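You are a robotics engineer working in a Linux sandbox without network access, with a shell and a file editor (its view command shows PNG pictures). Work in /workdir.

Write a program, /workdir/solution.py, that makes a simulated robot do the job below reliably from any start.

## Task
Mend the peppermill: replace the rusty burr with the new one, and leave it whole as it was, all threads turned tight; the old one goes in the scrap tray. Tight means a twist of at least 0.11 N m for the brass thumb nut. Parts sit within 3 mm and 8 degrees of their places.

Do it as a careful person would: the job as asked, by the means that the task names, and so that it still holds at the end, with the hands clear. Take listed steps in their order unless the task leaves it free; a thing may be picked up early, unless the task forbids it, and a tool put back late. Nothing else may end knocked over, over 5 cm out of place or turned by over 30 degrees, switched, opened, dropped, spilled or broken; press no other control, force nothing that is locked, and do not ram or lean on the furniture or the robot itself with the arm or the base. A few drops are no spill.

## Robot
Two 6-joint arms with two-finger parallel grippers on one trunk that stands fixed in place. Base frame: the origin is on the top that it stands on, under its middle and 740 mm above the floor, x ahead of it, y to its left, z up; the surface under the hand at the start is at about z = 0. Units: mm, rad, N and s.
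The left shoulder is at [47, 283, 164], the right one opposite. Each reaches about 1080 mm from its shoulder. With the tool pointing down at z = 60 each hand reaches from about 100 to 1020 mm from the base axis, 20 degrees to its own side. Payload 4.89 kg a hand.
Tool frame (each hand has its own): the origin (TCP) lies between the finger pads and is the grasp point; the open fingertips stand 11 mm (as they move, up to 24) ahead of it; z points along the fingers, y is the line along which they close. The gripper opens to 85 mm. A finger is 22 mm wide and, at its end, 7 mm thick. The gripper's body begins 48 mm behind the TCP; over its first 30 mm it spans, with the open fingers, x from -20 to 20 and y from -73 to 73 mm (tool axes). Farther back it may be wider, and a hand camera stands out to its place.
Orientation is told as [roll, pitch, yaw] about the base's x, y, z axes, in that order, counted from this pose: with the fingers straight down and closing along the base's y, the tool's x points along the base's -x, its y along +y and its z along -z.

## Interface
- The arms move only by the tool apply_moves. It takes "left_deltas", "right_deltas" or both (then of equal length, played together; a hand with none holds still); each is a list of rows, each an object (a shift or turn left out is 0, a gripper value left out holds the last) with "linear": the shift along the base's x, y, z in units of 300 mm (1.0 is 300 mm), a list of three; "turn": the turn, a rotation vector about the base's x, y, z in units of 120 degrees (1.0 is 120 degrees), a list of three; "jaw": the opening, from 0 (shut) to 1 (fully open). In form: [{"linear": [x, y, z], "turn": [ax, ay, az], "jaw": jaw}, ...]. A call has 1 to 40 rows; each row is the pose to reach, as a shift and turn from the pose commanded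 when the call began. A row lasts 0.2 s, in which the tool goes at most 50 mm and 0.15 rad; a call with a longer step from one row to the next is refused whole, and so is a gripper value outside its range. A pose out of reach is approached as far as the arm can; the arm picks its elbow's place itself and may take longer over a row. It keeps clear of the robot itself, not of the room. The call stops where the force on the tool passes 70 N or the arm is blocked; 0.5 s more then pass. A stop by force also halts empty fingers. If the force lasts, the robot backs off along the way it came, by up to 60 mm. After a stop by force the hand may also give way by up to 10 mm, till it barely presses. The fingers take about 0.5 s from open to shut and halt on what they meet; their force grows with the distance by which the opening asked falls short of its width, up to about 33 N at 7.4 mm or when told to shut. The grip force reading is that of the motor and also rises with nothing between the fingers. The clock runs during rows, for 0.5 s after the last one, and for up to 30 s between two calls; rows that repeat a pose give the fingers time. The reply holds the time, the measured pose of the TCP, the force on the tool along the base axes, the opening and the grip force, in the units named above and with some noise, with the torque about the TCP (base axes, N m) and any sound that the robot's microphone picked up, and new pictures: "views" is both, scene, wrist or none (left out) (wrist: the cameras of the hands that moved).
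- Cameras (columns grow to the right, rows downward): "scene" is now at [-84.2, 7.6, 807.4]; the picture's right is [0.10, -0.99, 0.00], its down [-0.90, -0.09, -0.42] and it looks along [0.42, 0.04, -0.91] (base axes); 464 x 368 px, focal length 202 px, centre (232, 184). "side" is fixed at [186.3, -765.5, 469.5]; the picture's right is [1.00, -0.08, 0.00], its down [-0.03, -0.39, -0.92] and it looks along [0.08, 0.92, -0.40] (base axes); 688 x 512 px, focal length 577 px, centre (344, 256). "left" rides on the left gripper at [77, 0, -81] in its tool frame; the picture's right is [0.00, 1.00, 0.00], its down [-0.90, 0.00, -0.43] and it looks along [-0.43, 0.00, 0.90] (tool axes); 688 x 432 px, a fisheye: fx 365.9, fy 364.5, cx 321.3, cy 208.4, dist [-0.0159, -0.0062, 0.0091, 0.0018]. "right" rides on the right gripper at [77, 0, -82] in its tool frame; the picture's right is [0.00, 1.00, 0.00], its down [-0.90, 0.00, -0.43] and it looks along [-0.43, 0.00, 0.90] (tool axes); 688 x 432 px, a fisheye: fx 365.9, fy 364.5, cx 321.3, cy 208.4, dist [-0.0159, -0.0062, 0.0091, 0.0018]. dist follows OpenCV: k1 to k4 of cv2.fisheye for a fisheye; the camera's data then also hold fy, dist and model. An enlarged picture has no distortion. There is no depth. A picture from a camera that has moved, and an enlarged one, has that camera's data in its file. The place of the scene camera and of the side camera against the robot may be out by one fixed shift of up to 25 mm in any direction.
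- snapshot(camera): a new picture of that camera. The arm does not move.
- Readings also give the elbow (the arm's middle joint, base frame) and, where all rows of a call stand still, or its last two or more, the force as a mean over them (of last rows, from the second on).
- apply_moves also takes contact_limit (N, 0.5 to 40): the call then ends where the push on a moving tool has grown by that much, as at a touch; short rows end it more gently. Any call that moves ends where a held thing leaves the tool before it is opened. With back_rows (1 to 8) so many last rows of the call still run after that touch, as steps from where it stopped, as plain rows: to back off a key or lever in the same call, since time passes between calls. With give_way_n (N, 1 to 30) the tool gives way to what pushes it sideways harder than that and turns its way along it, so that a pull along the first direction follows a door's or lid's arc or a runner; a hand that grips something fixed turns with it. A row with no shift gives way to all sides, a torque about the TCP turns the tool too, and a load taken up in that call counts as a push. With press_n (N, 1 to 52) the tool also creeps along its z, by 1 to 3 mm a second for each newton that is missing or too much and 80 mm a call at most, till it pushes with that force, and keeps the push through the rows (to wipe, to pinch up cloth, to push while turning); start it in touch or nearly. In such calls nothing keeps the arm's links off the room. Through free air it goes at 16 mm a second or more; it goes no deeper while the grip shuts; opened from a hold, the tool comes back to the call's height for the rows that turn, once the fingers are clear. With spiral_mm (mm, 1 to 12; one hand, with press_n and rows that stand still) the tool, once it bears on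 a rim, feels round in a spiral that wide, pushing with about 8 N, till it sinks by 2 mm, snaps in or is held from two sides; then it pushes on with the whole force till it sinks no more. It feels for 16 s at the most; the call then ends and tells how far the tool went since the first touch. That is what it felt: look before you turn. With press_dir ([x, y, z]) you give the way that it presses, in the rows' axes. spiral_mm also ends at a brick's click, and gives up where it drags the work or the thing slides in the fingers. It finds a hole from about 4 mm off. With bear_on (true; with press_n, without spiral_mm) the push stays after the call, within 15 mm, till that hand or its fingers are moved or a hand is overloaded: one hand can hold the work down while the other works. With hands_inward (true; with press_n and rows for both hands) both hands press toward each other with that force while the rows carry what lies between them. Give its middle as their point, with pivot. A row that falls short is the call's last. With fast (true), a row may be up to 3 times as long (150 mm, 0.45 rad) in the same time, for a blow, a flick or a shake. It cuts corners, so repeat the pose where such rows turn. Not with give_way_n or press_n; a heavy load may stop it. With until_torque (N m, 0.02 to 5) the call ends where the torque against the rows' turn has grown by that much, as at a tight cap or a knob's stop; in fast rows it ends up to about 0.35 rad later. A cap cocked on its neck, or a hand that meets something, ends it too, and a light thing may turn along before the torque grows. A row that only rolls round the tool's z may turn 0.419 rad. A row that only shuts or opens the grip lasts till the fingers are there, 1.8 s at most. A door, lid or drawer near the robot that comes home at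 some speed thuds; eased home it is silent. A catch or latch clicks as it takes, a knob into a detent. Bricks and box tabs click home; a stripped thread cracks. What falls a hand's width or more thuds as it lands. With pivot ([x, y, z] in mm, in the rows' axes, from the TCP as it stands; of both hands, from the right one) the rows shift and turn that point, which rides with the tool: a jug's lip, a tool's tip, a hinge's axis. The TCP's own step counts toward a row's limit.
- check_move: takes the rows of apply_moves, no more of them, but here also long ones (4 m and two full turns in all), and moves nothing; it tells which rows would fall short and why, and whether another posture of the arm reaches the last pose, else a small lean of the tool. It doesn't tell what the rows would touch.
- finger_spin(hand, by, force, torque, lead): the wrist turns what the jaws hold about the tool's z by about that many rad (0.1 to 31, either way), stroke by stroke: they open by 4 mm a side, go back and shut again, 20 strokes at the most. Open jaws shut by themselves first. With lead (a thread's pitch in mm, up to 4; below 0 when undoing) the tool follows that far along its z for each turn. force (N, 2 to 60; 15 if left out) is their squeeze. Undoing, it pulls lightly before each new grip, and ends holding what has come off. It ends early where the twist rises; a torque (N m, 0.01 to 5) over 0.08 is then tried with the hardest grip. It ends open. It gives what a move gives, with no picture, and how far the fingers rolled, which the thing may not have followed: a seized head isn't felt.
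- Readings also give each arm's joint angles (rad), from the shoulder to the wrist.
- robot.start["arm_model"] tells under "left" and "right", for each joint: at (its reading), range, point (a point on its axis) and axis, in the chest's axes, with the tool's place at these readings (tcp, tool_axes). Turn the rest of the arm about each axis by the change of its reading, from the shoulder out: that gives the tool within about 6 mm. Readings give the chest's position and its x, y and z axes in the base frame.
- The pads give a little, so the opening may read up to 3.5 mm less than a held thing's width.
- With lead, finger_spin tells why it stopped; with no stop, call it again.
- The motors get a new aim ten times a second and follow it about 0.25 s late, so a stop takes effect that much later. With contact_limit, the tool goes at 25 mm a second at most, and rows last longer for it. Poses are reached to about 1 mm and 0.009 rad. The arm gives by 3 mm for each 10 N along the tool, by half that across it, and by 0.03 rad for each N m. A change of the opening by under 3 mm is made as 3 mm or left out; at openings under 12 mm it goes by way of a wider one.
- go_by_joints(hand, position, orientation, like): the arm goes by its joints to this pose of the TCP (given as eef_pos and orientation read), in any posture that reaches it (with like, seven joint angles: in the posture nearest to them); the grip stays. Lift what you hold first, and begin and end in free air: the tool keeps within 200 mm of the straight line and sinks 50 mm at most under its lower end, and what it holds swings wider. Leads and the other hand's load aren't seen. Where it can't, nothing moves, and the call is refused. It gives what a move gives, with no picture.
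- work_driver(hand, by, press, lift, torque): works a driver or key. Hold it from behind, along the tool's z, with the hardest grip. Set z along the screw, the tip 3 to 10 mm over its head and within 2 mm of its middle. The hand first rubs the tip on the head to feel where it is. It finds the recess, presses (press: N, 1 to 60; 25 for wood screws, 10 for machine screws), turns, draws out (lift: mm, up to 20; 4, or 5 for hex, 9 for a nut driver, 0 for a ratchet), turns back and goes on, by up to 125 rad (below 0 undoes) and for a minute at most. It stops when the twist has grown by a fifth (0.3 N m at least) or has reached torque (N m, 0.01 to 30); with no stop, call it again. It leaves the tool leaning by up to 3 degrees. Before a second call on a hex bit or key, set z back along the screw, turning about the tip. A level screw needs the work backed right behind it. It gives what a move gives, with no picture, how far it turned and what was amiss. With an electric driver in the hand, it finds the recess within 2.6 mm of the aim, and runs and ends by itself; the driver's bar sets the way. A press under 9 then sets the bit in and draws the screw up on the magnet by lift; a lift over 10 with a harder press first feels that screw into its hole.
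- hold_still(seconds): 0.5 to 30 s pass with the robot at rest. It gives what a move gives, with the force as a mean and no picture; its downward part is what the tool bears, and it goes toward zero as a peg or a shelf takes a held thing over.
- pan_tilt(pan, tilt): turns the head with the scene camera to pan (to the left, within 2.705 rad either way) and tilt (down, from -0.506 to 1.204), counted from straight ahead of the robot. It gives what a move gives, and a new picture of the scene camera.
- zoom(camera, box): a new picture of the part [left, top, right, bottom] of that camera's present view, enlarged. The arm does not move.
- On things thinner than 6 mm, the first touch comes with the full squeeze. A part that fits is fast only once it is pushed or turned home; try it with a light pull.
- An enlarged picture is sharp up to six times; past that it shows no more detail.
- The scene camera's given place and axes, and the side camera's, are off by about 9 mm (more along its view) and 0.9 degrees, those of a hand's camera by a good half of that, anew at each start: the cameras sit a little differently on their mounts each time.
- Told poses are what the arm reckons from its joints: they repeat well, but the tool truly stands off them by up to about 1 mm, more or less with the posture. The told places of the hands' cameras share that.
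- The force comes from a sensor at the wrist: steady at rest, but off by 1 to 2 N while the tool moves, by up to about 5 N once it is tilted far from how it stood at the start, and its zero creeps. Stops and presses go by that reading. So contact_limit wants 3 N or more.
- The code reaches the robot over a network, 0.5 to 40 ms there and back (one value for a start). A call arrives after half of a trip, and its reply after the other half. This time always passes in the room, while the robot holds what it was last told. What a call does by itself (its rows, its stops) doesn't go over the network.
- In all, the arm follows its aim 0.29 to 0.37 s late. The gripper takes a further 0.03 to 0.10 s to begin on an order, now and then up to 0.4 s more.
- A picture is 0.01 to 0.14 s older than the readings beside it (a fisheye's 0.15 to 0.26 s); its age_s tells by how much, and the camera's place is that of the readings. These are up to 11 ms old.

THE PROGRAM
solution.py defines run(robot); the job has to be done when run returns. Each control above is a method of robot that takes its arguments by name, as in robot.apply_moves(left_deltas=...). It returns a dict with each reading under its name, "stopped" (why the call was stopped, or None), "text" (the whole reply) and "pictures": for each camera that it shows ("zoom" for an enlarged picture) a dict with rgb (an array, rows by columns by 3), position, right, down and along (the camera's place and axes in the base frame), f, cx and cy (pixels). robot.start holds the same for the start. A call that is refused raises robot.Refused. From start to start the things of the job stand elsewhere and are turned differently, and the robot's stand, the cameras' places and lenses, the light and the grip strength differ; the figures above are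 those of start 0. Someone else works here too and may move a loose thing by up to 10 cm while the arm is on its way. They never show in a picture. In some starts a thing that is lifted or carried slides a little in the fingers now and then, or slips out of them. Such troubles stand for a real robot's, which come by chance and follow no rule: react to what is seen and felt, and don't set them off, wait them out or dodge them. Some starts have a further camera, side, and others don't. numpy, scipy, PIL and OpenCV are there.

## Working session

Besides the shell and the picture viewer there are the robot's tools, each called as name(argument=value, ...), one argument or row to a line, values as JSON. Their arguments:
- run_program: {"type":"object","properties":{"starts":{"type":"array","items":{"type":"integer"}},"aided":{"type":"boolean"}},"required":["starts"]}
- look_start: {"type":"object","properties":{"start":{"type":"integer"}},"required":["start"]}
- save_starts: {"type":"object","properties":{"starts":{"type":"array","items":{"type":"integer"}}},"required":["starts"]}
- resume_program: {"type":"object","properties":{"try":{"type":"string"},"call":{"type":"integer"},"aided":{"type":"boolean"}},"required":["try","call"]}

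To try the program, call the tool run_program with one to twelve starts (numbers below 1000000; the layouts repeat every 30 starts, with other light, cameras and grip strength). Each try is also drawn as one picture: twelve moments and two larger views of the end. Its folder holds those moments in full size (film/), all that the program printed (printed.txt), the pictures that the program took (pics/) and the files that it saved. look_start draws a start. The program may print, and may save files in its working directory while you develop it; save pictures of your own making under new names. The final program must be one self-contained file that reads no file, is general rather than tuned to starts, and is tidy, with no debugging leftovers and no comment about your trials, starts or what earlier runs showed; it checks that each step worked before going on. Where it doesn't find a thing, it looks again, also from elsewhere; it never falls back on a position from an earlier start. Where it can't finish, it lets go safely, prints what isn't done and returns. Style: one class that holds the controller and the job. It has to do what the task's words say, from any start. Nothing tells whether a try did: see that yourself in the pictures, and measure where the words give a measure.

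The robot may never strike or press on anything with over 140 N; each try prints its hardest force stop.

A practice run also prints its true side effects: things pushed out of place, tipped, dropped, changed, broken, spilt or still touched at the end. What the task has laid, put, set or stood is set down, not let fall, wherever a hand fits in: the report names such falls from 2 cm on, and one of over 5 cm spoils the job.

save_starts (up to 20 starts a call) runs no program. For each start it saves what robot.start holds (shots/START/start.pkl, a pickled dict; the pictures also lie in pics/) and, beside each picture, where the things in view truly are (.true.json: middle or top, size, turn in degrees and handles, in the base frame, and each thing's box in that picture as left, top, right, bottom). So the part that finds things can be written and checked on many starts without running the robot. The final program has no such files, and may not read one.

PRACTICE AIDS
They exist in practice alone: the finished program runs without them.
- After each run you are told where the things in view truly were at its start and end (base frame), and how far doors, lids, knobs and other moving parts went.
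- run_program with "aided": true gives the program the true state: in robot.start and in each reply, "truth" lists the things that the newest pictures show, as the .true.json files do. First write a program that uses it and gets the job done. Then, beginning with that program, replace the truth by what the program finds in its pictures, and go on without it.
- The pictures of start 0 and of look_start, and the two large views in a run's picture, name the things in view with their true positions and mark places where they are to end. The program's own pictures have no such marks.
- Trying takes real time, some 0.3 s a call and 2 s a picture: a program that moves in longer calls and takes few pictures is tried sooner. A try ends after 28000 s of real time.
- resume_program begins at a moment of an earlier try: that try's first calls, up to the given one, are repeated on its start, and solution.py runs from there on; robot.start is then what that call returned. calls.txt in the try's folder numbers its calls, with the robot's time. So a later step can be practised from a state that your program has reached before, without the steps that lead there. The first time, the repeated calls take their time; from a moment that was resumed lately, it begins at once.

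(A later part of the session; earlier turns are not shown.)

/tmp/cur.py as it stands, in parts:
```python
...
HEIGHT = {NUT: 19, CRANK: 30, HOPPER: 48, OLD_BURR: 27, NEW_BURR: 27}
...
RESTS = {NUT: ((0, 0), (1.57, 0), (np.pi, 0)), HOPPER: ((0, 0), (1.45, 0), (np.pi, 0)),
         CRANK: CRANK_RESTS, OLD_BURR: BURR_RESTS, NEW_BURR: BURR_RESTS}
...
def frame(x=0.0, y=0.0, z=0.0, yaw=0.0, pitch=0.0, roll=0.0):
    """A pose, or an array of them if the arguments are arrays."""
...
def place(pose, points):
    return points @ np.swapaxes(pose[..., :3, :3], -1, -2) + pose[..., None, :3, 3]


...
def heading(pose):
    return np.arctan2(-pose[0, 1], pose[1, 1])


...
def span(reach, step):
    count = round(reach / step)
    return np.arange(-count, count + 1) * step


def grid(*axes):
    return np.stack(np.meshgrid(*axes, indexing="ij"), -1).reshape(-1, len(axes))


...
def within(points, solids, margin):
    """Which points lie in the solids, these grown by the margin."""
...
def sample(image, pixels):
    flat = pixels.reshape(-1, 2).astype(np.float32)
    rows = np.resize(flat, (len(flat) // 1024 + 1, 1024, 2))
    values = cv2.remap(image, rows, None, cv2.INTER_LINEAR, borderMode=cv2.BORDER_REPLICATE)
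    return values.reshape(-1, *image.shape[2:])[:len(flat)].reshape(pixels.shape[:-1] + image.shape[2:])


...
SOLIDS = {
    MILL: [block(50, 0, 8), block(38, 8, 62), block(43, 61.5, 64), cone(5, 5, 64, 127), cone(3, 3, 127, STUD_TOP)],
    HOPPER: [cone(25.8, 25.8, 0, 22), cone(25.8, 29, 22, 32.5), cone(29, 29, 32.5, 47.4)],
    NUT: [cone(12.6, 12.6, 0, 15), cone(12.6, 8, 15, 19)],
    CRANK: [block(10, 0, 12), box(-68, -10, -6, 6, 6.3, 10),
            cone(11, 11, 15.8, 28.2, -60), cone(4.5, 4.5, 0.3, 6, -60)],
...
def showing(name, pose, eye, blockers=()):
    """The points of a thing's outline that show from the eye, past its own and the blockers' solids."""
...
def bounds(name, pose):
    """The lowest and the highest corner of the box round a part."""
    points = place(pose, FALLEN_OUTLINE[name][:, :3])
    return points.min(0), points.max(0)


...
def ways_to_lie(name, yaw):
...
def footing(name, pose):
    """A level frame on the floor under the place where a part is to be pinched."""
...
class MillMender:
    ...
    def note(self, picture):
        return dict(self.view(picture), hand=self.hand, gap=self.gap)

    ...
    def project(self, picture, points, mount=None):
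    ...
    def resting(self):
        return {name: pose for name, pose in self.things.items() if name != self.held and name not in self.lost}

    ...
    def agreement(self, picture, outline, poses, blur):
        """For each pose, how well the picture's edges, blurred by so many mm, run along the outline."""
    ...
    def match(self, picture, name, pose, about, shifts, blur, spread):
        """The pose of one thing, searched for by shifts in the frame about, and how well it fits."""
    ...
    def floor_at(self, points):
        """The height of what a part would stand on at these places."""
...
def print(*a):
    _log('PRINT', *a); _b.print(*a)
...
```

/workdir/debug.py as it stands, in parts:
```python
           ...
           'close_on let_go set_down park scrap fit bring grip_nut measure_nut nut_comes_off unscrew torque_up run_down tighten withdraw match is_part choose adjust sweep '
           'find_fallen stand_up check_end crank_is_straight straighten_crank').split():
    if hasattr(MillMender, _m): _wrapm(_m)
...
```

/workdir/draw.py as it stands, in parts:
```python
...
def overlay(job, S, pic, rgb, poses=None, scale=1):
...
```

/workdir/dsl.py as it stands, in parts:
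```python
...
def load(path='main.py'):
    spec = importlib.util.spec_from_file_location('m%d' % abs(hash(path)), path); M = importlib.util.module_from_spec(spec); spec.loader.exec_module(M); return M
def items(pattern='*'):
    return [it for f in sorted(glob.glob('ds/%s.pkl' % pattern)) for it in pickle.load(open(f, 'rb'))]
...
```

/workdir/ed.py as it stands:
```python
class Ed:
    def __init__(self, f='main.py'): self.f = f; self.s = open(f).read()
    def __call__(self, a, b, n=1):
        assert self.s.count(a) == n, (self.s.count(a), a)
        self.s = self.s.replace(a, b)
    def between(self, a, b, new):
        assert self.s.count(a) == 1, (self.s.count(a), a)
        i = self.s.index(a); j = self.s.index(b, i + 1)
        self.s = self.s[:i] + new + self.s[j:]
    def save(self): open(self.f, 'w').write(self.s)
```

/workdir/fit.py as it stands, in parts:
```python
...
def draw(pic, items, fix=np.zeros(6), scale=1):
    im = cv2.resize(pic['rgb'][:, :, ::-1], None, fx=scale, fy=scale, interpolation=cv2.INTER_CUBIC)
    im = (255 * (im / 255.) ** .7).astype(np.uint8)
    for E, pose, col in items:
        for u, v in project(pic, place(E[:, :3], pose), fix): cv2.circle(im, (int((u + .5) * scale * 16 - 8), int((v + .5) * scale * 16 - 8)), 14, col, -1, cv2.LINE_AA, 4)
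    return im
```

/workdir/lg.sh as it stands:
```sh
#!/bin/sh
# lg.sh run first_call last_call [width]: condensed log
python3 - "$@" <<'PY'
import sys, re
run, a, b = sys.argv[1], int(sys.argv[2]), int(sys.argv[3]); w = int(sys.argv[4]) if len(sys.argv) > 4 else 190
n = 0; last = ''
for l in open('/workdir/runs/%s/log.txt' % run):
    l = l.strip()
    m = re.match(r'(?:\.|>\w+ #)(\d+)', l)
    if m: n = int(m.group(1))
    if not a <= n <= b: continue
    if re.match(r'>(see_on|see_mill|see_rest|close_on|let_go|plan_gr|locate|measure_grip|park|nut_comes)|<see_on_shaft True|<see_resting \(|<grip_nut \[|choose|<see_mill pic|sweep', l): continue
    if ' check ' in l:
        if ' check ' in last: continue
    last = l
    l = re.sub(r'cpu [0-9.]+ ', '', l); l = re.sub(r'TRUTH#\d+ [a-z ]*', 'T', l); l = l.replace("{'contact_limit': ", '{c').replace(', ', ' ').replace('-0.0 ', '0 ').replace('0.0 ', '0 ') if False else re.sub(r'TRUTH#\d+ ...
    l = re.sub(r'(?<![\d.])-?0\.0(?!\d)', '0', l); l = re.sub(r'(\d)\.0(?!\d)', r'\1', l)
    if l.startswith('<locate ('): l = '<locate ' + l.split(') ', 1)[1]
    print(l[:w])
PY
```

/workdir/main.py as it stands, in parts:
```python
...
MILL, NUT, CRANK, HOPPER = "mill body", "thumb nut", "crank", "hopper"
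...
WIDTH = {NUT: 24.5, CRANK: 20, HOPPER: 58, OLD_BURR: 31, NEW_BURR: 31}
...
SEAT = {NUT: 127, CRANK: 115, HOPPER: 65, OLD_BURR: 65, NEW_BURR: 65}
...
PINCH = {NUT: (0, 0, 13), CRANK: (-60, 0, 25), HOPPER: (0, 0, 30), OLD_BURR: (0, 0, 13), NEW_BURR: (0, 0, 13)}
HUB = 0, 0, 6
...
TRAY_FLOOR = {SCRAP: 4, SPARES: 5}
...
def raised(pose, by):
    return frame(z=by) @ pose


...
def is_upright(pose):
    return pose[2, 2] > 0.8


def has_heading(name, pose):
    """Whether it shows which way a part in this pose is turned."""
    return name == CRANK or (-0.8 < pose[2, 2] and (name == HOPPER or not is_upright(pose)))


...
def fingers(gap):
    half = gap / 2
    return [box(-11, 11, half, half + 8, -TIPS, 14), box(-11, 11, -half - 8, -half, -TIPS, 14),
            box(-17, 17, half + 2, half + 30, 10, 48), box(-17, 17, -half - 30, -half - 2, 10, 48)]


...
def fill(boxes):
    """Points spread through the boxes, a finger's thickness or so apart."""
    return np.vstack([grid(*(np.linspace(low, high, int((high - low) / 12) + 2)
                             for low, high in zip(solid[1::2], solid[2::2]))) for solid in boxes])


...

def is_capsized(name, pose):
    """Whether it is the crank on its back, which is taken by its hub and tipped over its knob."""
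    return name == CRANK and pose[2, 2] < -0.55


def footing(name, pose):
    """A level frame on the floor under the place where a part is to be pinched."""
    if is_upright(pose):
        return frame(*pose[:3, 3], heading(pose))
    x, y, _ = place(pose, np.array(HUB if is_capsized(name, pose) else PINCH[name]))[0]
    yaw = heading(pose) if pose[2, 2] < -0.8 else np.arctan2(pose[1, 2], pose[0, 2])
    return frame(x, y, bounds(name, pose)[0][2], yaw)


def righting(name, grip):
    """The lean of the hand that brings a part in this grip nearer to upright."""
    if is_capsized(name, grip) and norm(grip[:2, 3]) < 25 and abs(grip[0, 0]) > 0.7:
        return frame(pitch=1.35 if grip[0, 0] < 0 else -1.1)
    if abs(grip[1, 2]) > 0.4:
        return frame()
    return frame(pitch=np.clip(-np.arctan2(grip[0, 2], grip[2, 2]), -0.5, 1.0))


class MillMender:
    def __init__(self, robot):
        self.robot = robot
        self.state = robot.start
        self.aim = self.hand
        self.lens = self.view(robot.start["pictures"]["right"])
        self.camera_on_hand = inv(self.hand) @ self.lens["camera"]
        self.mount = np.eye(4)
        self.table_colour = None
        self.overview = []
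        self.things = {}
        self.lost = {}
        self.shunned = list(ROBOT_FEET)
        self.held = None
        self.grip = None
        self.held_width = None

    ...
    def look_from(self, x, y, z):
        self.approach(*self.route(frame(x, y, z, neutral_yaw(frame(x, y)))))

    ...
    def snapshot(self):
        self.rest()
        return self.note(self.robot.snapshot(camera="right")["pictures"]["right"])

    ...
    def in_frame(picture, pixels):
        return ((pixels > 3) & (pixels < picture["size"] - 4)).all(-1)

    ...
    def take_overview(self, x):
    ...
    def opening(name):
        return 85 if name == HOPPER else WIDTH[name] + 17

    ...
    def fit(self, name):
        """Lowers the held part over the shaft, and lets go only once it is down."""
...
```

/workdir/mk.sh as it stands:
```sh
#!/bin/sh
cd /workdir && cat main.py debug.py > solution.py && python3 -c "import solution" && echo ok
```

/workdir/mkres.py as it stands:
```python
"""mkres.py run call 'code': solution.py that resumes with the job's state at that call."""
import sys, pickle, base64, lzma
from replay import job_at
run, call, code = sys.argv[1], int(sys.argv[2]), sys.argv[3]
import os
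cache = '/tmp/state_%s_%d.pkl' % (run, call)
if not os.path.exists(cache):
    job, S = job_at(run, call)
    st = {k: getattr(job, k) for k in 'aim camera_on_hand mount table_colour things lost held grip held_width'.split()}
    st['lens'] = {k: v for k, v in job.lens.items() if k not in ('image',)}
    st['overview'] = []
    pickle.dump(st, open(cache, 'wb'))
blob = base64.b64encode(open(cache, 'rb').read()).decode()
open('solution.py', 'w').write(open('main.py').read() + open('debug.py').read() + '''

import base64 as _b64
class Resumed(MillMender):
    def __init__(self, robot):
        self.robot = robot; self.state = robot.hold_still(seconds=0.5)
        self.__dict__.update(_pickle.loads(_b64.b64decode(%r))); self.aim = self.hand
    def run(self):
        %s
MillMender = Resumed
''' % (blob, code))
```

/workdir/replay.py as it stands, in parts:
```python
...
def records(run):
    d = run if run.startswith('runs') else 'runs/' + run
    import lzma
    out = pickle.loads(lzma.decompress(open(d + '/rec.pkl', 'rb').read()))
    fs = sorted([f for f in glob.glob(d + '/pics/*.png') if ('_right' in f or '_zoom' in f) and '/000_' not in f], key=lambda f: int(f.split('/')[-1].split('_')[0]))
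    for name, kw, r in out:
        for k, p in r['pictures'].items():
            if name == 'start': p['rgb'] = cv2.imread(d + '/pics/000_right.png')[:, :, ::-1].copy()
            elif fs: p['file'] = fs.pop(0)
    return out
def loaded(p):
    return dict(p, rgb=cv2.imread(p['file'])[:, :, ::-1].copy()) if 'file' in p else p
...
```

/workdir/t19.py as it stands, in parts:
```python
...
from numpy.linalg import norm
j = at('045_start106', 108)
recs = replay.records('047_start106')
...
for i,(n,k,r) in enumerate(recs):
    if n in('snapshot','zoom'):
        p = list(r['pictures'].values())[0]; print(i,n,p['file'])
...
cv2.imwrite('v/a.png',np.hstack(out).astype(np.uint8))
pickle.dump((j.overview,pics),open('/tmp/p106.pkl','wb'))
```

```bash
cd /workdir && cat > t20.py <<'E'
import replay, cv2, numpy as np, pickle, time
from numpy.linalg import norm, inv
import dsl
M=dsl.load()
st=pickle.load(open('/tmp/state_045_start106_108.pkl','rb'))
j=M.MillMender.__new__(M.MillMender); j.__dict__.update(st); j.shunned=list(M.ROBOT_FEET)
recs = replay.records('045_start106')
M.RESTS[M.CRANK]=M.CRANK_RESTS+((0,2.1),(0,-2.1))
for call,middle in ((118,(278,-9)),(157,(390,-110)),(202,(390,-330))):
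    i=next(i for i in range(call,call+8) if recs[i][0]=='snapshot')
    p=list(recs[i][2]['pictures'].values())[0]; j.state=recs[i-1][2]
    picture=j.note(replay.loaded(p)); name=M.CRANK; t=time.time()
    cells = M.grid(M.span(170, 2.5), M.span(170, 2.5), [0]) + [*middle, 0]
    cells[:, 2] = j.floor_at(cells)
    contrast = norm(cv2.morphologyEx(picture["image"], cv2.MORPH_GRADIENT, np.ones((3, 3))), axis=2)
    busy = cv2.GaussianBlur(contrast, (0, 0), 5)
    cells = cells[M.sample(busy, j.project(picture, cells + [0, 0, M.HEIGHT[name] * 0.7])) > 0.12]
    for other, pose in j.resting().items():
        if other in M.TRAY_RIM: continue
        cells = cells[~M.within(M.place(inv(pose), cells + [0, 0, 12]), M.SOLIDS[other], 10)]
    ways, eye = M.ways_to_lie(name, M.heading(j.lost[name])), np.array([0, 0, picture["camera"][2, 3]])
    outlines = [M.showing(name, way, eye) for way in ways]
    scores = np.array([j.agreement(picture, outline[::len(outline) // 70 + 1], M.frame(*cells.T) @ way, 1.2) for way, outline in zip(ways, outlines)])
    print(call,len(cells),time.time()-t)
    for _ in range(8):
        k=scores.max(0).argmax(); w=scores[:,k].argmax()
        print('  ',cells[k],round(scores[w,k],3),M.RESTS[name][w//48])
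        scores[:,norm(cells-cells[k],axis=1)<20]=-1
E
python3 t20.py; ./lg.sh 045_start106 157 179 | grep -v "^match" | head -30
```

```text
118 2112 16.54211115837097
   [283.  158.5   0. ] 0.395 (0.27, 3.141592653589793)
   [335.5 156.    0. ] 0.389 (0.27, 3.141592653589793)
   [248. -34.  65.] 0.386 (0.27, 3.141592653589793)
   [368. 161.   0.] 0.379 (0.27, 3.141592653589793)
   [298. -39.  65.] 0.359 (0.27, 3.141592653589793)
   [ 333.  -176.5    0. ] 0.35 (0.27, 3.141592653589793)
   [ 370.5 -176.5    5. ] 0.333 (0, -1.57)
   [ 378.  -146.5    0. ] 0.319 (0.27, 3.141592653589793)
157 5132 41.687073707580566
   [ 380. -280.    5.] 0.478 (0.27, 3.141592653589793)
   [ 507.5 -232.5    0. ] 0.468 (0.27, 3.141592653589793)
   [ 507.5 -255.     0. ] 0.455 (0.27, 3.141592653589793)
   [497.5  12.5   0. ] 0.453 (0.27, 3.141592653589793)
   [ 507.5 -212.5    0. ] 0.447 (0.27, 3.141592653589793)
   [ 335.  -187.5    0. ] 0.443 (0.27, 3.141592653589793)
   [ 417.5 -257.5    5. ] 0.422 (0.27, 3.141592653589793)
   [ 505. -105.    0.] 0.421 (0.27, 3.141592653589793)
202 2735 17.672558069229126
   [ 507.5 -232.5    0. ] 0.487 (0.27, 3.141592653589793)
   [ 507.5 -252.5    0. ] 0.466 (0.27, 3.141592653589793)
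   [ 507.5 -210.     0. ] 0.439 (0.27, 3.141592653589793)
   [ 370.  -177.5    5. ] 0.431 (0, -2.1)
   [ 507.5 -277.5    0. ] 0.421 (0.27, 3.141592653589793)
   [ 490.  -287.5    0. ] 0.398 (0.27, 3.141592653589793)
   [ 492.5 -165.     0. ] 0.375 (0.27, 3.141592653589793)
   [ 507.5 -297.5    0. ] 0.373 (0.27, 3.141592653589793)
>scan #157 crank [390 -110] 0.550
is_part crank True q 0.45 col 1.00 rg -0.16 bg 0.19 g 0.39
.165 t416 {c6} [510.2 -255.4 120.1] [0 -0.002 0.084] F [-0.7 -0.3 0.8] Mz 0.01 gap 85.3
is_part crank False q 0.21 col 1.00 rg -0.07 bg 0.09 g 0.23
is_part crank True q 0.47 col 1.00 rg -0.15 bg 0.18 g 0.33
.175 t444 {c6} [507.5 -232.5 120.7] [0.002 -0.004 0.136] F [-0.4 -0.2 0.9] Mz 0 gap 85.3
is_part crank False q 0.39 col 0.25 rg -0.07 bg -0.02 g 0.00
<scan False cpu 70.5
```

```bash
cd /workdir && cat > t21.py <<'E'
import replay, cv2, numpy as np, pickle, time
from numpy.linalg import norm, inv
from scipy.spatial.transform import Rotation
import dsl, draw
M=dsl.load()
st=pickle.load(open('/tmp/state_045_start106_108.pkl','rb'))
j=M.MillMender.__new__(M.MillMender); j.__dict__.update(st); j.shunned=list(M.ROBOT_FEET)
recs = replay.records('045_start106')
ov,pics=pickle.load(open('/tmp/p106.pkl','rb'))
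import sys
if len(sys.argv)>1: M.RESTS[M.CRANK]=M.CRANK_RESTS+((0,2.1),(0,-2.1))
def P(T): return '%s %s low %.1f'%(np.round(T[:3,3],1),np.round(Rotation.from_matrix(T[:3,:3]).as_euler('ZYX'),2), M.bounds(M.CRANK,T)[0][2])
call=157;middle=(372,-182)
i=next(i for i in range(call,call+8) if recs[i][0]=='snapshot')
p=list(recs[i][2]['pictures'].values())[0]; j.state=recs[i-1][2]
picture=j.note(replay.loaded(p)); name=M.CRANK; t=time.time()
cells = M.grid(M.span(20, 2.5), M.span(20, 2.5), [0]) + [*middle, 0]
cells[:, 2] = j.floor_at(cells)
ways, eye = M.ways_to_lie(name, M.heading(j.lost[name])), np.array([0, 0, picture["camera"][2, 3]])
outlines = [M.showing(name, way, eye) for way in ways]
scores = np.array([j.agreement(picture, outline[::len(outline) // 70 + 1], M.frame(*cells.T) @ way, 1.2) for way, outline in zip(ways, outlines)])
ims=[]
for _ in range(2):
    spot = cells[scores.max(0).argmax()]
    near = norm(cells - spot, axis=1) < 20
    guesses = [M.frame(*cells[near][scores[way, near].argmax()]) @ ways[way] for way in np.argsort(-scores[:, near].max(1))[:20]]
    print('spot',spot,scores.max()); scores[:, near] = -1
    for pic in pics[3:]:
        fits=[]
        for guess in guesses:
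            shifts = M.grid(M.span(7, 1), M.span(7, 1), [0], M.span(0.2, 0.04))
            fits.append(j.match(pic, name, guess, M.footing(name, guess), shifts, 0.7, (7,7,0.4,0.2,0.02,0.002)))
        pose,q=max(fits,key=lambda f:f[1]); print('  tight',P(pose),round(q,2))
        for k in range(2):
            t=time.time()
            about=M.frame(*np.mean(M.bounds(name,pose),axis=0),M.heading(M.footing(name,pose)))
            shifts=M.grid(M.span(3,1),M.span(3,1),[0],M.span(.08,.04),M.span(.5,.1),M.span(.4,.1))
            pose,q=j.match(pic,name,pose,about,shifts,0.7,(4,4,4,.1,.3,.3)); print('  loose',P(pose),round(q,2),round(time.time()-t,1))
        rgb=np.clip(np.exp(pic['image'])-14,0,255).astype(np.uint8)
        ims.append(cv2.resize(draw.overlay(j,M,pic,rgb,{name:pose}),(400,400)))
cv2.imwrite('v/a.png',np.vstack([np.hstack(ims[:4]),np.hstack(ims[4:])]))
E
python3 t21.py
```

```text
spot [ 374.5 -177.     5. ] 0.41764560897952024
  tight [ 358.4 -144.9   14.9] [ 2.35 -0.   -1.57] low 5.0 0.57
  loose [ 359.  -144.8   11.4] [ 2.32  0.12 -1.54] low 0.7 0.64 1.1
  loose [ 362.2 -145.6    4.4] [ 2.28  0.3  -1.54] low -7.4 0.67 1.0
  tight [ 353.4 -147.2   14.8] [ 2.44 -0.   -1.57] low 5.0 0.39
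  loose [ 356.  -146.2   19.1] [ 2.36  0.11 -2.03] low 4.2 0.68 1.1
  loose [ 358.8 -144.8   13.6] [ 2.27  0.26 -2.13] low -2.8 0.74 0.6
  tight [ 356.8 -145.    14.8] [ 2.37 -0.   -1.57] low 5.0 0.4
  loose [ 356.1 -146.3   14.1] [ 2.35  0.12 -1.83] low 0.6 0.44 0.6
  loose [ 357.7 -144.9   15.5] [ 2.3  0.2 -2.1] low -0.5 0.73 0.7
  tight [ 352.9 -148.4   20.2] [2.28 0.27 3.14] low 5.1 0.53
  loose [ 352.7 -148.1   22.1] [2.28 0.24 3.13] low 5.1 0.53 0.8
  loose [ 352.6 -147.9   22.6] [2.28 0.23 3.13] low 5.1 0.55 0.8
spot [ 354.5 -189.5    5. ] 0.3404552956676697
  tight [ 381.4 -162.6   15.2] [0.51 0.27 3.14] low 0.0 0.35
  loose [ 381.5 -162.5   15.5] [0.5  0.26 3.11] low -0.4 0.3 0.8
  loose [ 381.5 -162.5   15.4] [0.5  0.26 3.11] low -0.6 0.29 0.6
  tight [ 374.8 -157.3   15.1] [ 0.52 -0.1   1.22] low 5.0 0.4
  loose [ 373.5 -157.7   20.1] [ 0.53 -0.27  1.22] low -0.1 0.42 0.8
  loose [ 373.4 -157.8   20.4] [ 0.53 -0.27  1.22] low 0.0 0.42 0.7
  tight [ 377.8 -161.4   14.8] [0.53 0.   1.57] low 5.0 0.25
  loose [ 378.7 -162.5   16.1] [0.52 0.01 1.73] low 2.9 0.33 0.9
  loose [ 378.8 -162.6   16.3] [0.52 0.01 1.74] low 2.9 0.33 0.8
  tight [ 379.3 -168.2   15.2] [ 0.37  0.27 -3.14] low -0.0 0.34
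  loose [ 379.2 -168.7   13.8] [ 0.37  0.31 -3.11] low -0.9 0.33 0.6
  loose [ 375.7 -166.3    4.5] [0.27 0.58 2.69] low -13.1 0.39 0.7
```

View /workdir/v/a.png

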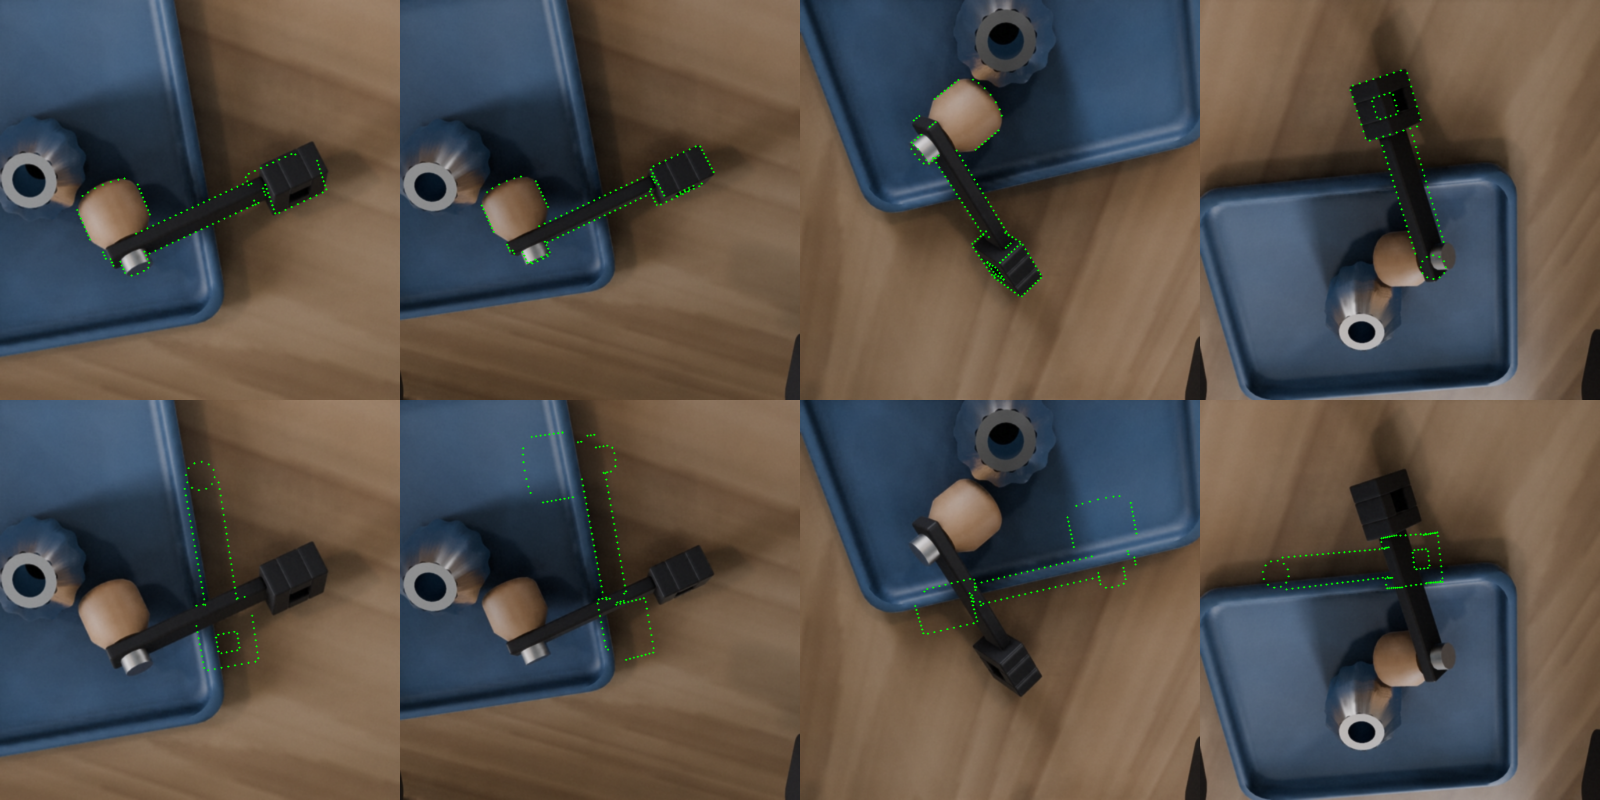

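```bash
cd /workdir && cp main.py v/main_v8b.py && cat > /tmp/e.py <<'E'
from ed import Ed
rep=Ed()
rep('''CRANK_RESTS = (0, 0), (-0.1, 1.22), (-0.1, -1.22), (0, 1.57), (0, -1.57), (0.27, np.pi)''',
    '''CRANK_RESTS = (0, 0), (-0.1, 1.22), (-0.1, -1.22), (0, 1.57), (0, -1.57), (0.2, 2.2), (0.2, -2.2), (0.27, np.pi)''')
rep('''    # Finding things
''','''    def match_leaning(self, picture, name, pose):
        """Like match, for a part that may lean on something; so free a fit counts for less."""
        shifts = grid(span(3, 1), span(3, 1), [0], span(0.08, 0.04), span(0.5, 0.1), span(0.4, 0.1))
        for _ in range(3):
            about = frame(*np.mean(bounds(name, pose), axis=0), heading(footing(name, pose)))
            pose, quality = self.match(picture, name, pose, about, shifts, 0.7, (4, 4, 1, 0.1, 0.3, 0.3))
        return pose, quality - 0.1

    # Finding things
''')
rep('''            fits.append(self.match(picture, name, guess, footing(name, guess), shifts, 0.7, spread))
''','''            fits.append(self.match(picture, name, guess, footing(name, guess), shifts, 0.7, spread))
        if name in self.lost:
            fits.append(self.match_leaning(picture, name, max(fits, key=lambda fit: fit[1])[0]))
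''')
rep.between('''    def scan(self, name, middle, needed):''','''        contrast = norm(''','''    def vacant(self, cells):
        """Those of these places where no known thing stands, each at the height of its floor."""
        cells = np.c_[cells[:, :2], self.floor_at(cells)]
        for name, pose in self.resting().items():
            if name not in TRAY_FLOOR:
                cells = cells[~within(place(inv(pose), cells + [0, 0, 4]), SOLIDS[name], 2 if name == MILL else 10)]
        return cells

    def changed_spots(self):
        """The few vacant places that differ most, in two views, from how they looked at first."""
        cells, changes, window = self.vacant(grid(np.arange(20, 620, 4), span(520, 4), [0])), [], np.ones((5, 5))
        for old, new in zip(self.overview, self.take_overview(230)):
            image = new["image"] - np.median(new["image"] - old["image"], axis=(0, 1))
            excess = np.maximum(image - cv2.dilate(old["image"], window), cv2.erode(old["image"], window) - image)
            changed = cv2.GaussianBlur((excess.max(2) > 0.15).astype(np.float32), (0, 0), 5)
            pixels = self.project(new, cells + [0, 0, 10])
            changes.append(sample(changed, pixels) * self.in_frame(new, pixels))
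        evidence, spots = np.median(changes, axis=0), []
        while evidence.max() > 0.2 and len(spots) < 8:
            spots.append(cells[evidence.argmax(), :2])
            evidence[norm(cells[:, :2] - spots[-1], axis=1) < 45] = 0
        return spots

    def scan(self, name, middle, reach, needed=0.55):
        """Looks from above for a part lying any way up around this place; it must fit better than needed."""
        self.look_from(*middle, 290)
        picture = self.snapshot()
        cells = self.vacant(grid(span(reach, 2.5), span(reach, 2.5), [0]) + [*middle, 0])
''')
rep('''        for other, pose in self.resting().items():
            cells = cells[~within(place(inv(pose), cells + [0, 0, 4]), SOLIDS[other], 10 if other in SEAT else 2)]
''','')
rep.between('''        places = sorted(grid([190, 390]''','''    # Handling the parts''','''        if self.scan(name, last, 170) or any(self.scan(name, spot, 50) for spot in self.changed_spots()):
            return
        places = sorted(grid([190, 390], [-330, -110, 110, 330]), key=lambda middle: norm(middle - last))
        if not any(self.scan(name, middle, 170, needed) for needed in (0.55, 0) for middle in places):
            raise RuntimeError(f"the {name} was not found")

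''')
rep('''        self.look_from(*middle, 290)
        picture = self.snapshot()
        cells = self.vacant''','''        lookout = max(middle[0], 170), max(middle[1], -500), 290
        self.look_from(*lookout)
        picture = self.snapshot()
        cells = self.vacant''')
rep('''            self.look_from(*middle, 290)
        return False''','''            self.look_from(*lookout)
        return False''')
rep('''            raise InterruptedError(f"the hand cannot get at the {name}")
        return inv(footing(name, pose)) @ hand
''','''            raise InterruptedError(f"the hand cannot get at the {name}")
        tips = place(hand, fill(fingers(self.opening(name)) + fingers(WIDTH[name])))
        too_low = np.clip(self.floor_at(tips) + 3 - tips[:, 2], 0, 8).max()
        return inv(footing(name, pose)) @ raised(hand, too_low)
''')
rep.save()
E
PYTHONPATH=. python3 /tmp/e.py && cat > t22.py <<'E'
import replay, cv2, numpy as np, pickle, time
import dsl
M=dsl.load()
st=pickle.load(open('/tmp/state_045_start106_108.pkl','rb'))
j=M.MillMender.__new__(M.MillMender); j.__dict__.update(st); j.shunned=list(M.ROBOT_FEET)
ov,pics=pickle.load(open('/tmp/p106.pkl','rb'))
j.overview=ov; j.take_overview=lambda x: pics[:3]
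t=time.time(); print(j.changed_spots(), time.time()-t)
E
python3 t22.py; awk 'length > 120' main.py
```

```text
[array([ 380., -196.]), array([ 352., -156.]), array([380.,  80.]), array([316.,  -4.])] 0.1804964542388916
```

```bash
cd /workdir && cat > /tmp/e.py <<'E'
from ed import Ed
rep=Ed()
rep.between('''def is_capsized(name, pose):''','''    if abs(grip[1, 2]) > 0.4:''','''def footing(name, pose):
    """A level frame on the floor under the place where a part is to be pinched."""
    if is_upright(pose):
        return frame(*pose[:3, 3], heading(pose))
    x, y, _ = place(pose, np.array(HUB if name == CRANK and is_capsized(pose) else PINCH[name]))[0]
    yaw = heading(pose) if is_capsized(pose) else np.arctan2(pose[1, 2], pose[0, 2])
    return frame(x, y, bounds(name, pose)[0][2], yaw)


def righting(name, grip):
    """The lean of the hand that brings a part in this grip nearer to upright; a crank is tipped over its knob."""
    if name == CRANK and grip[2, 2] < -0.55 and norm(grip[:2, 3]) < 25 and abs(grip[0, 0]) > 0.7:
        return frame(pitch=1.35 if grip[0, 0] < 0 else -1.1)
''')
rep('''def has_heading(name, pose):
    """Whether it shows which way a part in this pose is turned."""
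    return name == CRANK or (-0.8 < pose[2, 2] and (name == HOPPER or not is_upright(pose)))
''','''def is_capsized(pose):
    return pose[2, 2] < -0.8


def has_heading(name, pose):
    """Whether it shows which way a part in this pose is turned."""
    return name == CRANK or (not is_capsized(pose) and (name == HOPPER or not is_upright(pose)))
''')
rep.save()
rep=Ed('mkres.py')
rep('''    st = {k: getattr(job, k) for k in 'aim camera_on_hand mount table_colour things lost held grip held_width'.split()}
    st['lens'] = {k: v for k, v in job.lens.items() if k not in ('image',)}
    st['overview'] = []
''','''    import cv2, numpy as np
    st = {k: getattr(job, k) for k in 'aim camera_on_hand mount table_colour things lost held grip held_width shunned'.split()}
    st['lens'] = {k: v for k, v in job.lens.items() if k not in ('image',)}
    st['overview'] = [dict(p, directions={}, image=cv2.imencode('.jpg', np.clip(np.exp(p['image']) - 13.5, 0, 255).astype(np.uint8), [cv2.IMWRITE_JPEG_QUALITY, 92])[1]) for p in job.overview[:3]]
''')
rep("cache = '/tmp/state_%s_%d.pkl'","cache = '/tmp/state2_%s_%d.pkl'")
rep('''self.aim = self.hand
''','''self.aim = self.hand
        for p in self.overview: p['image'] = np.log(cv2.imdecode(p['image'], 1).astype(np.float32) + 14)
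''')
rep.save()
rep=Ed('debug.py')
rep("'find_fallen stand_up","'changed_spots rise find_fallen stand_up")
rep.save()
E
PYTHONPATH=. python3 /tmp/e.py; awk 'length > 120' main.py; python3 mkres.py 045_start106 108 'self.bring(CRANK, self.park, self.is_parked)'; ls -la solution.py; sed -n 100,150p runs/045_start106/calls.txt | cut -c1-150; head -5 runs/047_start106/calls.txt | cut -c1-150; sed -n 105,112p runs/047_start106/calls.txt | cut -c1-150
```

```text
the crank slipped out of the fingers; trying again
replay ended (109, 'apply_moves')
-rw-r--r-- 1 agent agent 255146 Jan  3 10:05 solution.py
100 175.0 s apply_moves
101 177.4 s apply_moves
102 178.5 s hold_still
103 178.5 s zoom
104 180.5 s apply_moves
105 183.3 s apply_moves
106 184.3 s apply_moves
107 187.6 s apply_moves
108 189.0 s apply_moves
109 191.4 s apply_moves
110 192.5 s hold_still
111 192.5 s zoom
112 194.3 s hold_still
113 194.3 s zoom
114 198.5 s apply_moves
115 199.6 s hold_still
116 199.6 s zoom
117 201.4 s hold_still
118 201.4 s zoom
119 204.7 s apply_moves
120 205.8 s hold_still
121 205.8 s snapshot
122 224.2 s hold_still
123 224.2 s zoom
124 231.4 s hold_still
125 231.4 s zoom
126 238.3 s hold_still
127 238.3 s zoom
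128 244.9 s check_move
129 246.5 s apply_moves
130 247.7 s apply_moves
131 248.8 s hold_still
132 248.8 s zoom
133 257.7 s apply_moves
134 258.8 s hold_still
135 258.8 s zoom
136 266.1 s apply_moves
137 267.2 s hold_still
138 267.2 s snapshot
139 291.2 s hold_still
140 291.2 s zoom
141 298.4 s hold_still
142 298.4 s zoom
143 304.5 s hold_still
144 304.5 s zoom
145 312.9 s hold_still
146 312.9 s zoom
147 322.1 s apply_moves
148 323.2 s hold_still
149 323.2 s snapshot
150 344.5 s hold_still
1 3.6 s apply_moves
2 4.8 s apply_moves
3 7.4 s apply_moves
4 8.5 s hold_still
5 8.5 s snapshot
105 183.3 s apply_moves
106 184.3 s apply_moves
107 187.6 s apply_moves
108 189.0 s apply_moves
109 190.0 s hold_still
110 194.6 s apply_moves
111 195.7 s hold_still
112 195.7 s snapshot
```

resume_program(
  try="045_start106",
  call=108,
  aided=true,
)

```text
start 106: the program ran to its end; ended at 505 s after 118 calls; force stops 0; side effects: none; picture: runs/048_start106/film.png
truly, at the start (base frame, mm): peppermill body middle [280.0, -9.0, 69.0], turned -51.0 degrees; new burr middle [380.0, -233.0, 19.0], turned -61.0 degrees; brass hopper middle [280.0, -9.0, 89.0], turned -51.0 degrees; mill crank middle [299.0, -33.0, 130.0], turned -51.0 degrees; brass thumb nut middle [280.0, -9.0, 137.0], turned -51.0 degrees; rusty burr middle [280.0, -9.0, 79.0], turned -51.0 degrees; mill scrap top [340.0, 219.0, 4.0], turned -67.0 degrees; peppermill leaflet middle [603.0, -122.0, 133.0], turned -88.0 degrees; blue spares tray middle [380.0, -233.0, 6.0], turned -61.0 degrees; scrap tray middle [340.0, 219.0, 11.0], turned -67.0 degrees
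truly, at the end (base frame, mm): peppermill body middle [279.0, -9.0, 69.0], turned -51.0 degrees; new burr middle [376.0, -238.0, 19.0], turned -49.0 degrees; brass hopper middle [279.0, -8.0, 89.0], turned -51.0 degrees; mill crank middle [423.0, -414.0, 15.0], turned -69.0 degrees; brass thumb nut middle [401.0, 89.0, 10.0], turned -6.0 degrees; mill scrap top [340.0, 219.0, 4.0], turned -67.0 degrees; blue spares tray middle [380.0, -233.0, 6.0], turned -61.0 degrees; peppermill leaflet middle [603.0, -122.0, 133.0], turned -88.0 degrees
the crank slipped out of the fingers; trying again
```

```bash
cd /workdir && ./lg.sh 048_start106 0 118 170 | grep -v "^match\|^\.[0-9]* check" | head -70; grep -n "" runs/046_start107/calls.txt | sed -n 160,168p
```

```text
>bring #1 crank park is_parked
>search #1 crank
.2 t191  [278.7 -8.7 217] [-0.002 -0.003 2.241] F [-0.2 0.2 0.5] Mz -0.02 gap 85.3
>rise #2
is_part crank False q 0.21 col 0.00 rg 0.22 bg -0.56 g -0.82
is_part crank False q 0.21 col 0.00 rg 0.22 bg -0.56 g -0.82
<see_on_shaft False cpu 0.6
is_part crank False q 0.22 col 0.00 rg 0.21 bg -0.66 g -0.56
is_part crank False q 0.22 col 0.00 rg 0.21 bg -0.66 g -0.56
<see_on_shaft False cpu 0.4
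is_part crank False q 0.18 col 0.58 rg 0.02 bg -0.02 g 0.17
is_part crank False q 0.17 col 0.58 rg 0.02 bg -0.02 g 0.17
<see_on_shaft False cpu 0.6
is_part crank False q 0.18 col 0.58 rg -0.00 bg -0.02 g 0.11
is_part crank False q 0.18 col 0.50 rg -0.00 bg -0.02 g 0.11
<see_on_shaft False cpu 0.6
>scan #12 crank [278.85 -9.07] 170
is_part crank False q 0.32 col 0.00 rg 1.10 bg -0.17 g -1.19
is_part crank False q 0.28 col 0.08 rg 0.84 bg 0.01 g -1.09
is_part crank True q 0.50 col 1.00 rg -0.19 bg 0.26 g -1.08
.24 t256 {c6} [248.6 -34.1 185.2] [0 0.002 0.813] F [0 -0.7 1] Mz 0 gap 85.3
is_part crank False q 0.30 col 0.00 rg 1.08 bg -0.15 g -1.04
<scan False cpu 58.4
>changed_spots #29
<changed_spots [[380 -196] [356 -156] [380 80] [316 -4] ..] cpu 0.3
>scan #38 crank [380 -196] 50
is_part crank False q 0.35 col 0.75 rg -0.50 bg 0.48 g 0.00
is_part crank False q 0.32 col 1.00 rg -0.08 bg 0.12 g 0.56
is_part crank True q 0.57 col 1.00 rg -0.21 bg 0.27 g -0.70
.50 t331 {c6} [372.1 -177.9 125.5] [-0.002 0 0.326] F [-1 -0.6 0.4] Mz 0 gap 85.3
is_part crank True q 0.65 col 1.00 rg -0.23 bg 0.29 g -0.64
<scan True cpu 41.3
<search None T[369 -178] yaw -48 tilt 120 z [-10 40] | est (354.1 -147.7 23.9 | 136.6 1.6 -113) err [6.9 9.7]
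>pick #52 crank
.53 t341  [372.1 -178 125.2] [-0.002 0 0.326] F [-1.3 -0.9 -0.1] Mz 0 gap 37.7
>rise #53
<plan_grasp (-18.2 -60 27.8 | 60 0 0) cpu 3.4
.57 t355 {c6} [350.7 -151.6 70.8] [0.002 -0.001 -1.269] F [-0.3 -0.6 0.1] Mz 0.02 gap 37.7
is_part crank True q 0.51 col 1.00 rg -0.19 bg 0.23 g -1.22
<locate T[369 -178] yaw -48 tilt 120 z [-10 40] | est (360 -144.9 24 | 129.8 1.7 -113.1) err [10.2 10.1]
.61 t359 {c6} [356 -148.2 33.6] [0.002 -0.001 -1.384] F [-0.8 -0.2 0.9] Mz 0.01 gap 37.7
is_part crank True q 0.45 col 1.00 rg -0.21 bg 0.24 g -1.34
<locate T[369 -178] yaw -48 tilt 120 z [-10 40] | est (360.4 -142.8 24 | 127.5 1.7 -113.1) err [9.6 11.4]
.64 t362 {c4} [356.6 -146.1 33.5] [0.002 -0.002 -1.426] F [-0.4 -0.8 0.2] Mz 0 gap 37.7
.65 t363  [356.5 -146.1 33.6] [0.002 -0.002 -1.426] F [-1.1 -0.3 0.8] Mz -0.02 gap 12
.66 t365 {c7} [355.8 -146.2 72.7] [0.002 -0.002 -1.426] F [-1 -1 -1.1] Mz -0.01 gap 12
>set_down #66 [(412.6 -387.7 18.8 | 119.8 1.5 -113.1) (447.1 -401.1 18.8 | 56.8 1.5 -113.1) (388.4 -414.2 18.8 | -171.5 1.5 -113.1) (152.7 148.3 18.8 | 142.6 1.5 -113.1) 
.69 t373 {c6} [408.8 -389.9 78.4] [-0.004 0.002 -1.557] F [-1.3 -0.5 0.1] Mz 0.01 gap 12
<measure_grip False grip (-2.7 4.3 -9.6 | -150.8 1.5 -113.1) T[400 -420] yaw -90 tilt 90 z [44 80] | est (413 -387.1 69 | 120 1.3 -113) err [28 6.9]
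.72 t380 {c3} [408.3 -390.5 34.2] [-0.004 0.002 -1.557] F [-0.8 0.7 0] Mz 0 gap 12
.73 t381 {c3} [408.5 -390.2 33] [-0.002 0.002 -1.557] F [-0.4 -0.5 0.7] Mz 0.01 gap 12
.74 t382  [408.5 -390.2 33] [-0.002 0.002 -1.557] F [-0.5 -0.6 0.7] Mz 0 gap 37.2
>search #75 crank
.76 t385  [408.3 -390.3 75.3] [-0.002 0.002 -1.557] F [-1.3 0 -0.1] Mz -0.01 gap 85.3
>rise #76
>scan #77 crank [412.74 -387.42] 170
is_part crank False q 0.40 col 1.00 rg -0.18 bg 0.22 g 0.57
is_part crank False q 0.40 col 1.00 rg -0.18 bg 0.22 g 0.51
is_part crank True q 0.69 col 1.00 rg -0.20 bg 0.25 g -0.65
.89 t441 {c6} [410.5 -418.1 119.8] [0.005 -0.004 -0.368] F [-0.4 -0.1 0.3] Mz 0 gap 85.3
is_part crank True q 0.74 col 1.00 rg -0.17 bg 0.25 g -0.88
<scan True cpu 48.6
<search None T[398 -419] yaw -91 tilt 90 z [-1 22] | est (414.8 -387.8 10.1 | 89.3 0 -90.3) err [16.4 1.2]
>pick #91 crank
.92 t449  [410.5 -418.1 119.9] [0.005 -0.005 -0.368] F [-0.5 0.1 0.2] Mz -0.01 gap 37.2
>rise #92
<plan_grasp (3.6 0 28.7 | 180 -11.5 0) cpu 0.1
.98 t458 {c6} [385.6 -447.6 57.4] [0.005 -0.2 -0.021] F [-0.8 -0.1 1.1] Mz 0 gap 37.2
is_part crank True q 0.66 col 1.00 rg -0.14 bg 0.24 g -1.27
<locate T[398 -419] yaw -91 tilt 90 z [-1 22] | est (415 -387.7 10.1 | 89.8 0 -90.4) err [16.9 1.3]
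160:160 278.7 s hold_still
161:161 278.8 s zoom
162:162 281.4 s apply_moves
163:163 283.1 s apply_moves
164:164 284.1 s apply_moves
165:165 285.3 s apply_moves
166:166 285.3 s check_move
167:167 285.4 s check_move
168:168 285.4 s check_move
```

```bash
cd /workdir && sed -i 's/self.scan(name, spot, 50) for spot/self.scan(name, spot, 35) for spot/' main.py && ./lg.sh 045_start107 156 168 200 | head -30
```

```text
>find_tray #156 scrap tray [pic#156]
<find_tray True T[210 242] yaw -113 tilt 0 z [0 22] | est (209.9 242.3 0 | 67.4 0 0) err [-0.1 0.3]
>set_down #156 [(209.9 242.3 4 | 103.1 0 0) (209.9 242.3 4 | 134.6 0 0) (209.9 242.3 4 | 60.2 0 0) (209.9 242.3 4 | 171.9 0 0) ..]
.159 t278 {c6} [210.4 244.5 83.5] [-0.003 0.014 1.525] F [0.8 -0.1 -1] Mz 0.02 gap 30.8
match pic#161 rusty burr [(210.6 243.1 52.7 | 102.7 -0.3 0) 0.867]
<measure_grip True grip (-0.9 -0.2 -30.9 | 15.3 -1.2 0) T[210 243] yaw -77 tilt 1 z [51 78] | est (210.6 243.1 52.7 | 102.7 -0.3 0) err [0.6 0.1]
.162 t281 {c6} [210.3 244.4 42] [-0.003 0.016 1.525] F [0.4 -0.2 -0.7] Mz 0.03 gap 30.8
.163 t283 {c3} [210.3 244.8 36.6] [-0.003 0.014 1.525] F [1 -0.6 -0.3] Mz 0.04 gap 30.8
.164 t284  [210.3 244.8 36.6] [-0.003 0.014 1.525] F [0.8 -0.1 -0.3] Mz 0.03 gap 48.4
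<set_down RAISED InterruptedError('the arm did not get where it was sent')
<scrap RAISED InterruptedError('the arm did not get where it was sent')
PRINT the arm did not get where it was sent; trying again
>bring #165 new burr fit is_fitted
>pick #165 new burr
.166 check 6 right hand would fall short: row 1 2 3 4 5 6 (row 1: the arm would meet the other arm; short by 151 mm and 0 rad; no clear posture reaches the last pose from here; it does with the tool t
```

```bash
cd /workdir && cp main.py v/main_v9.py && ./mk.sh
```

```text
ok
```

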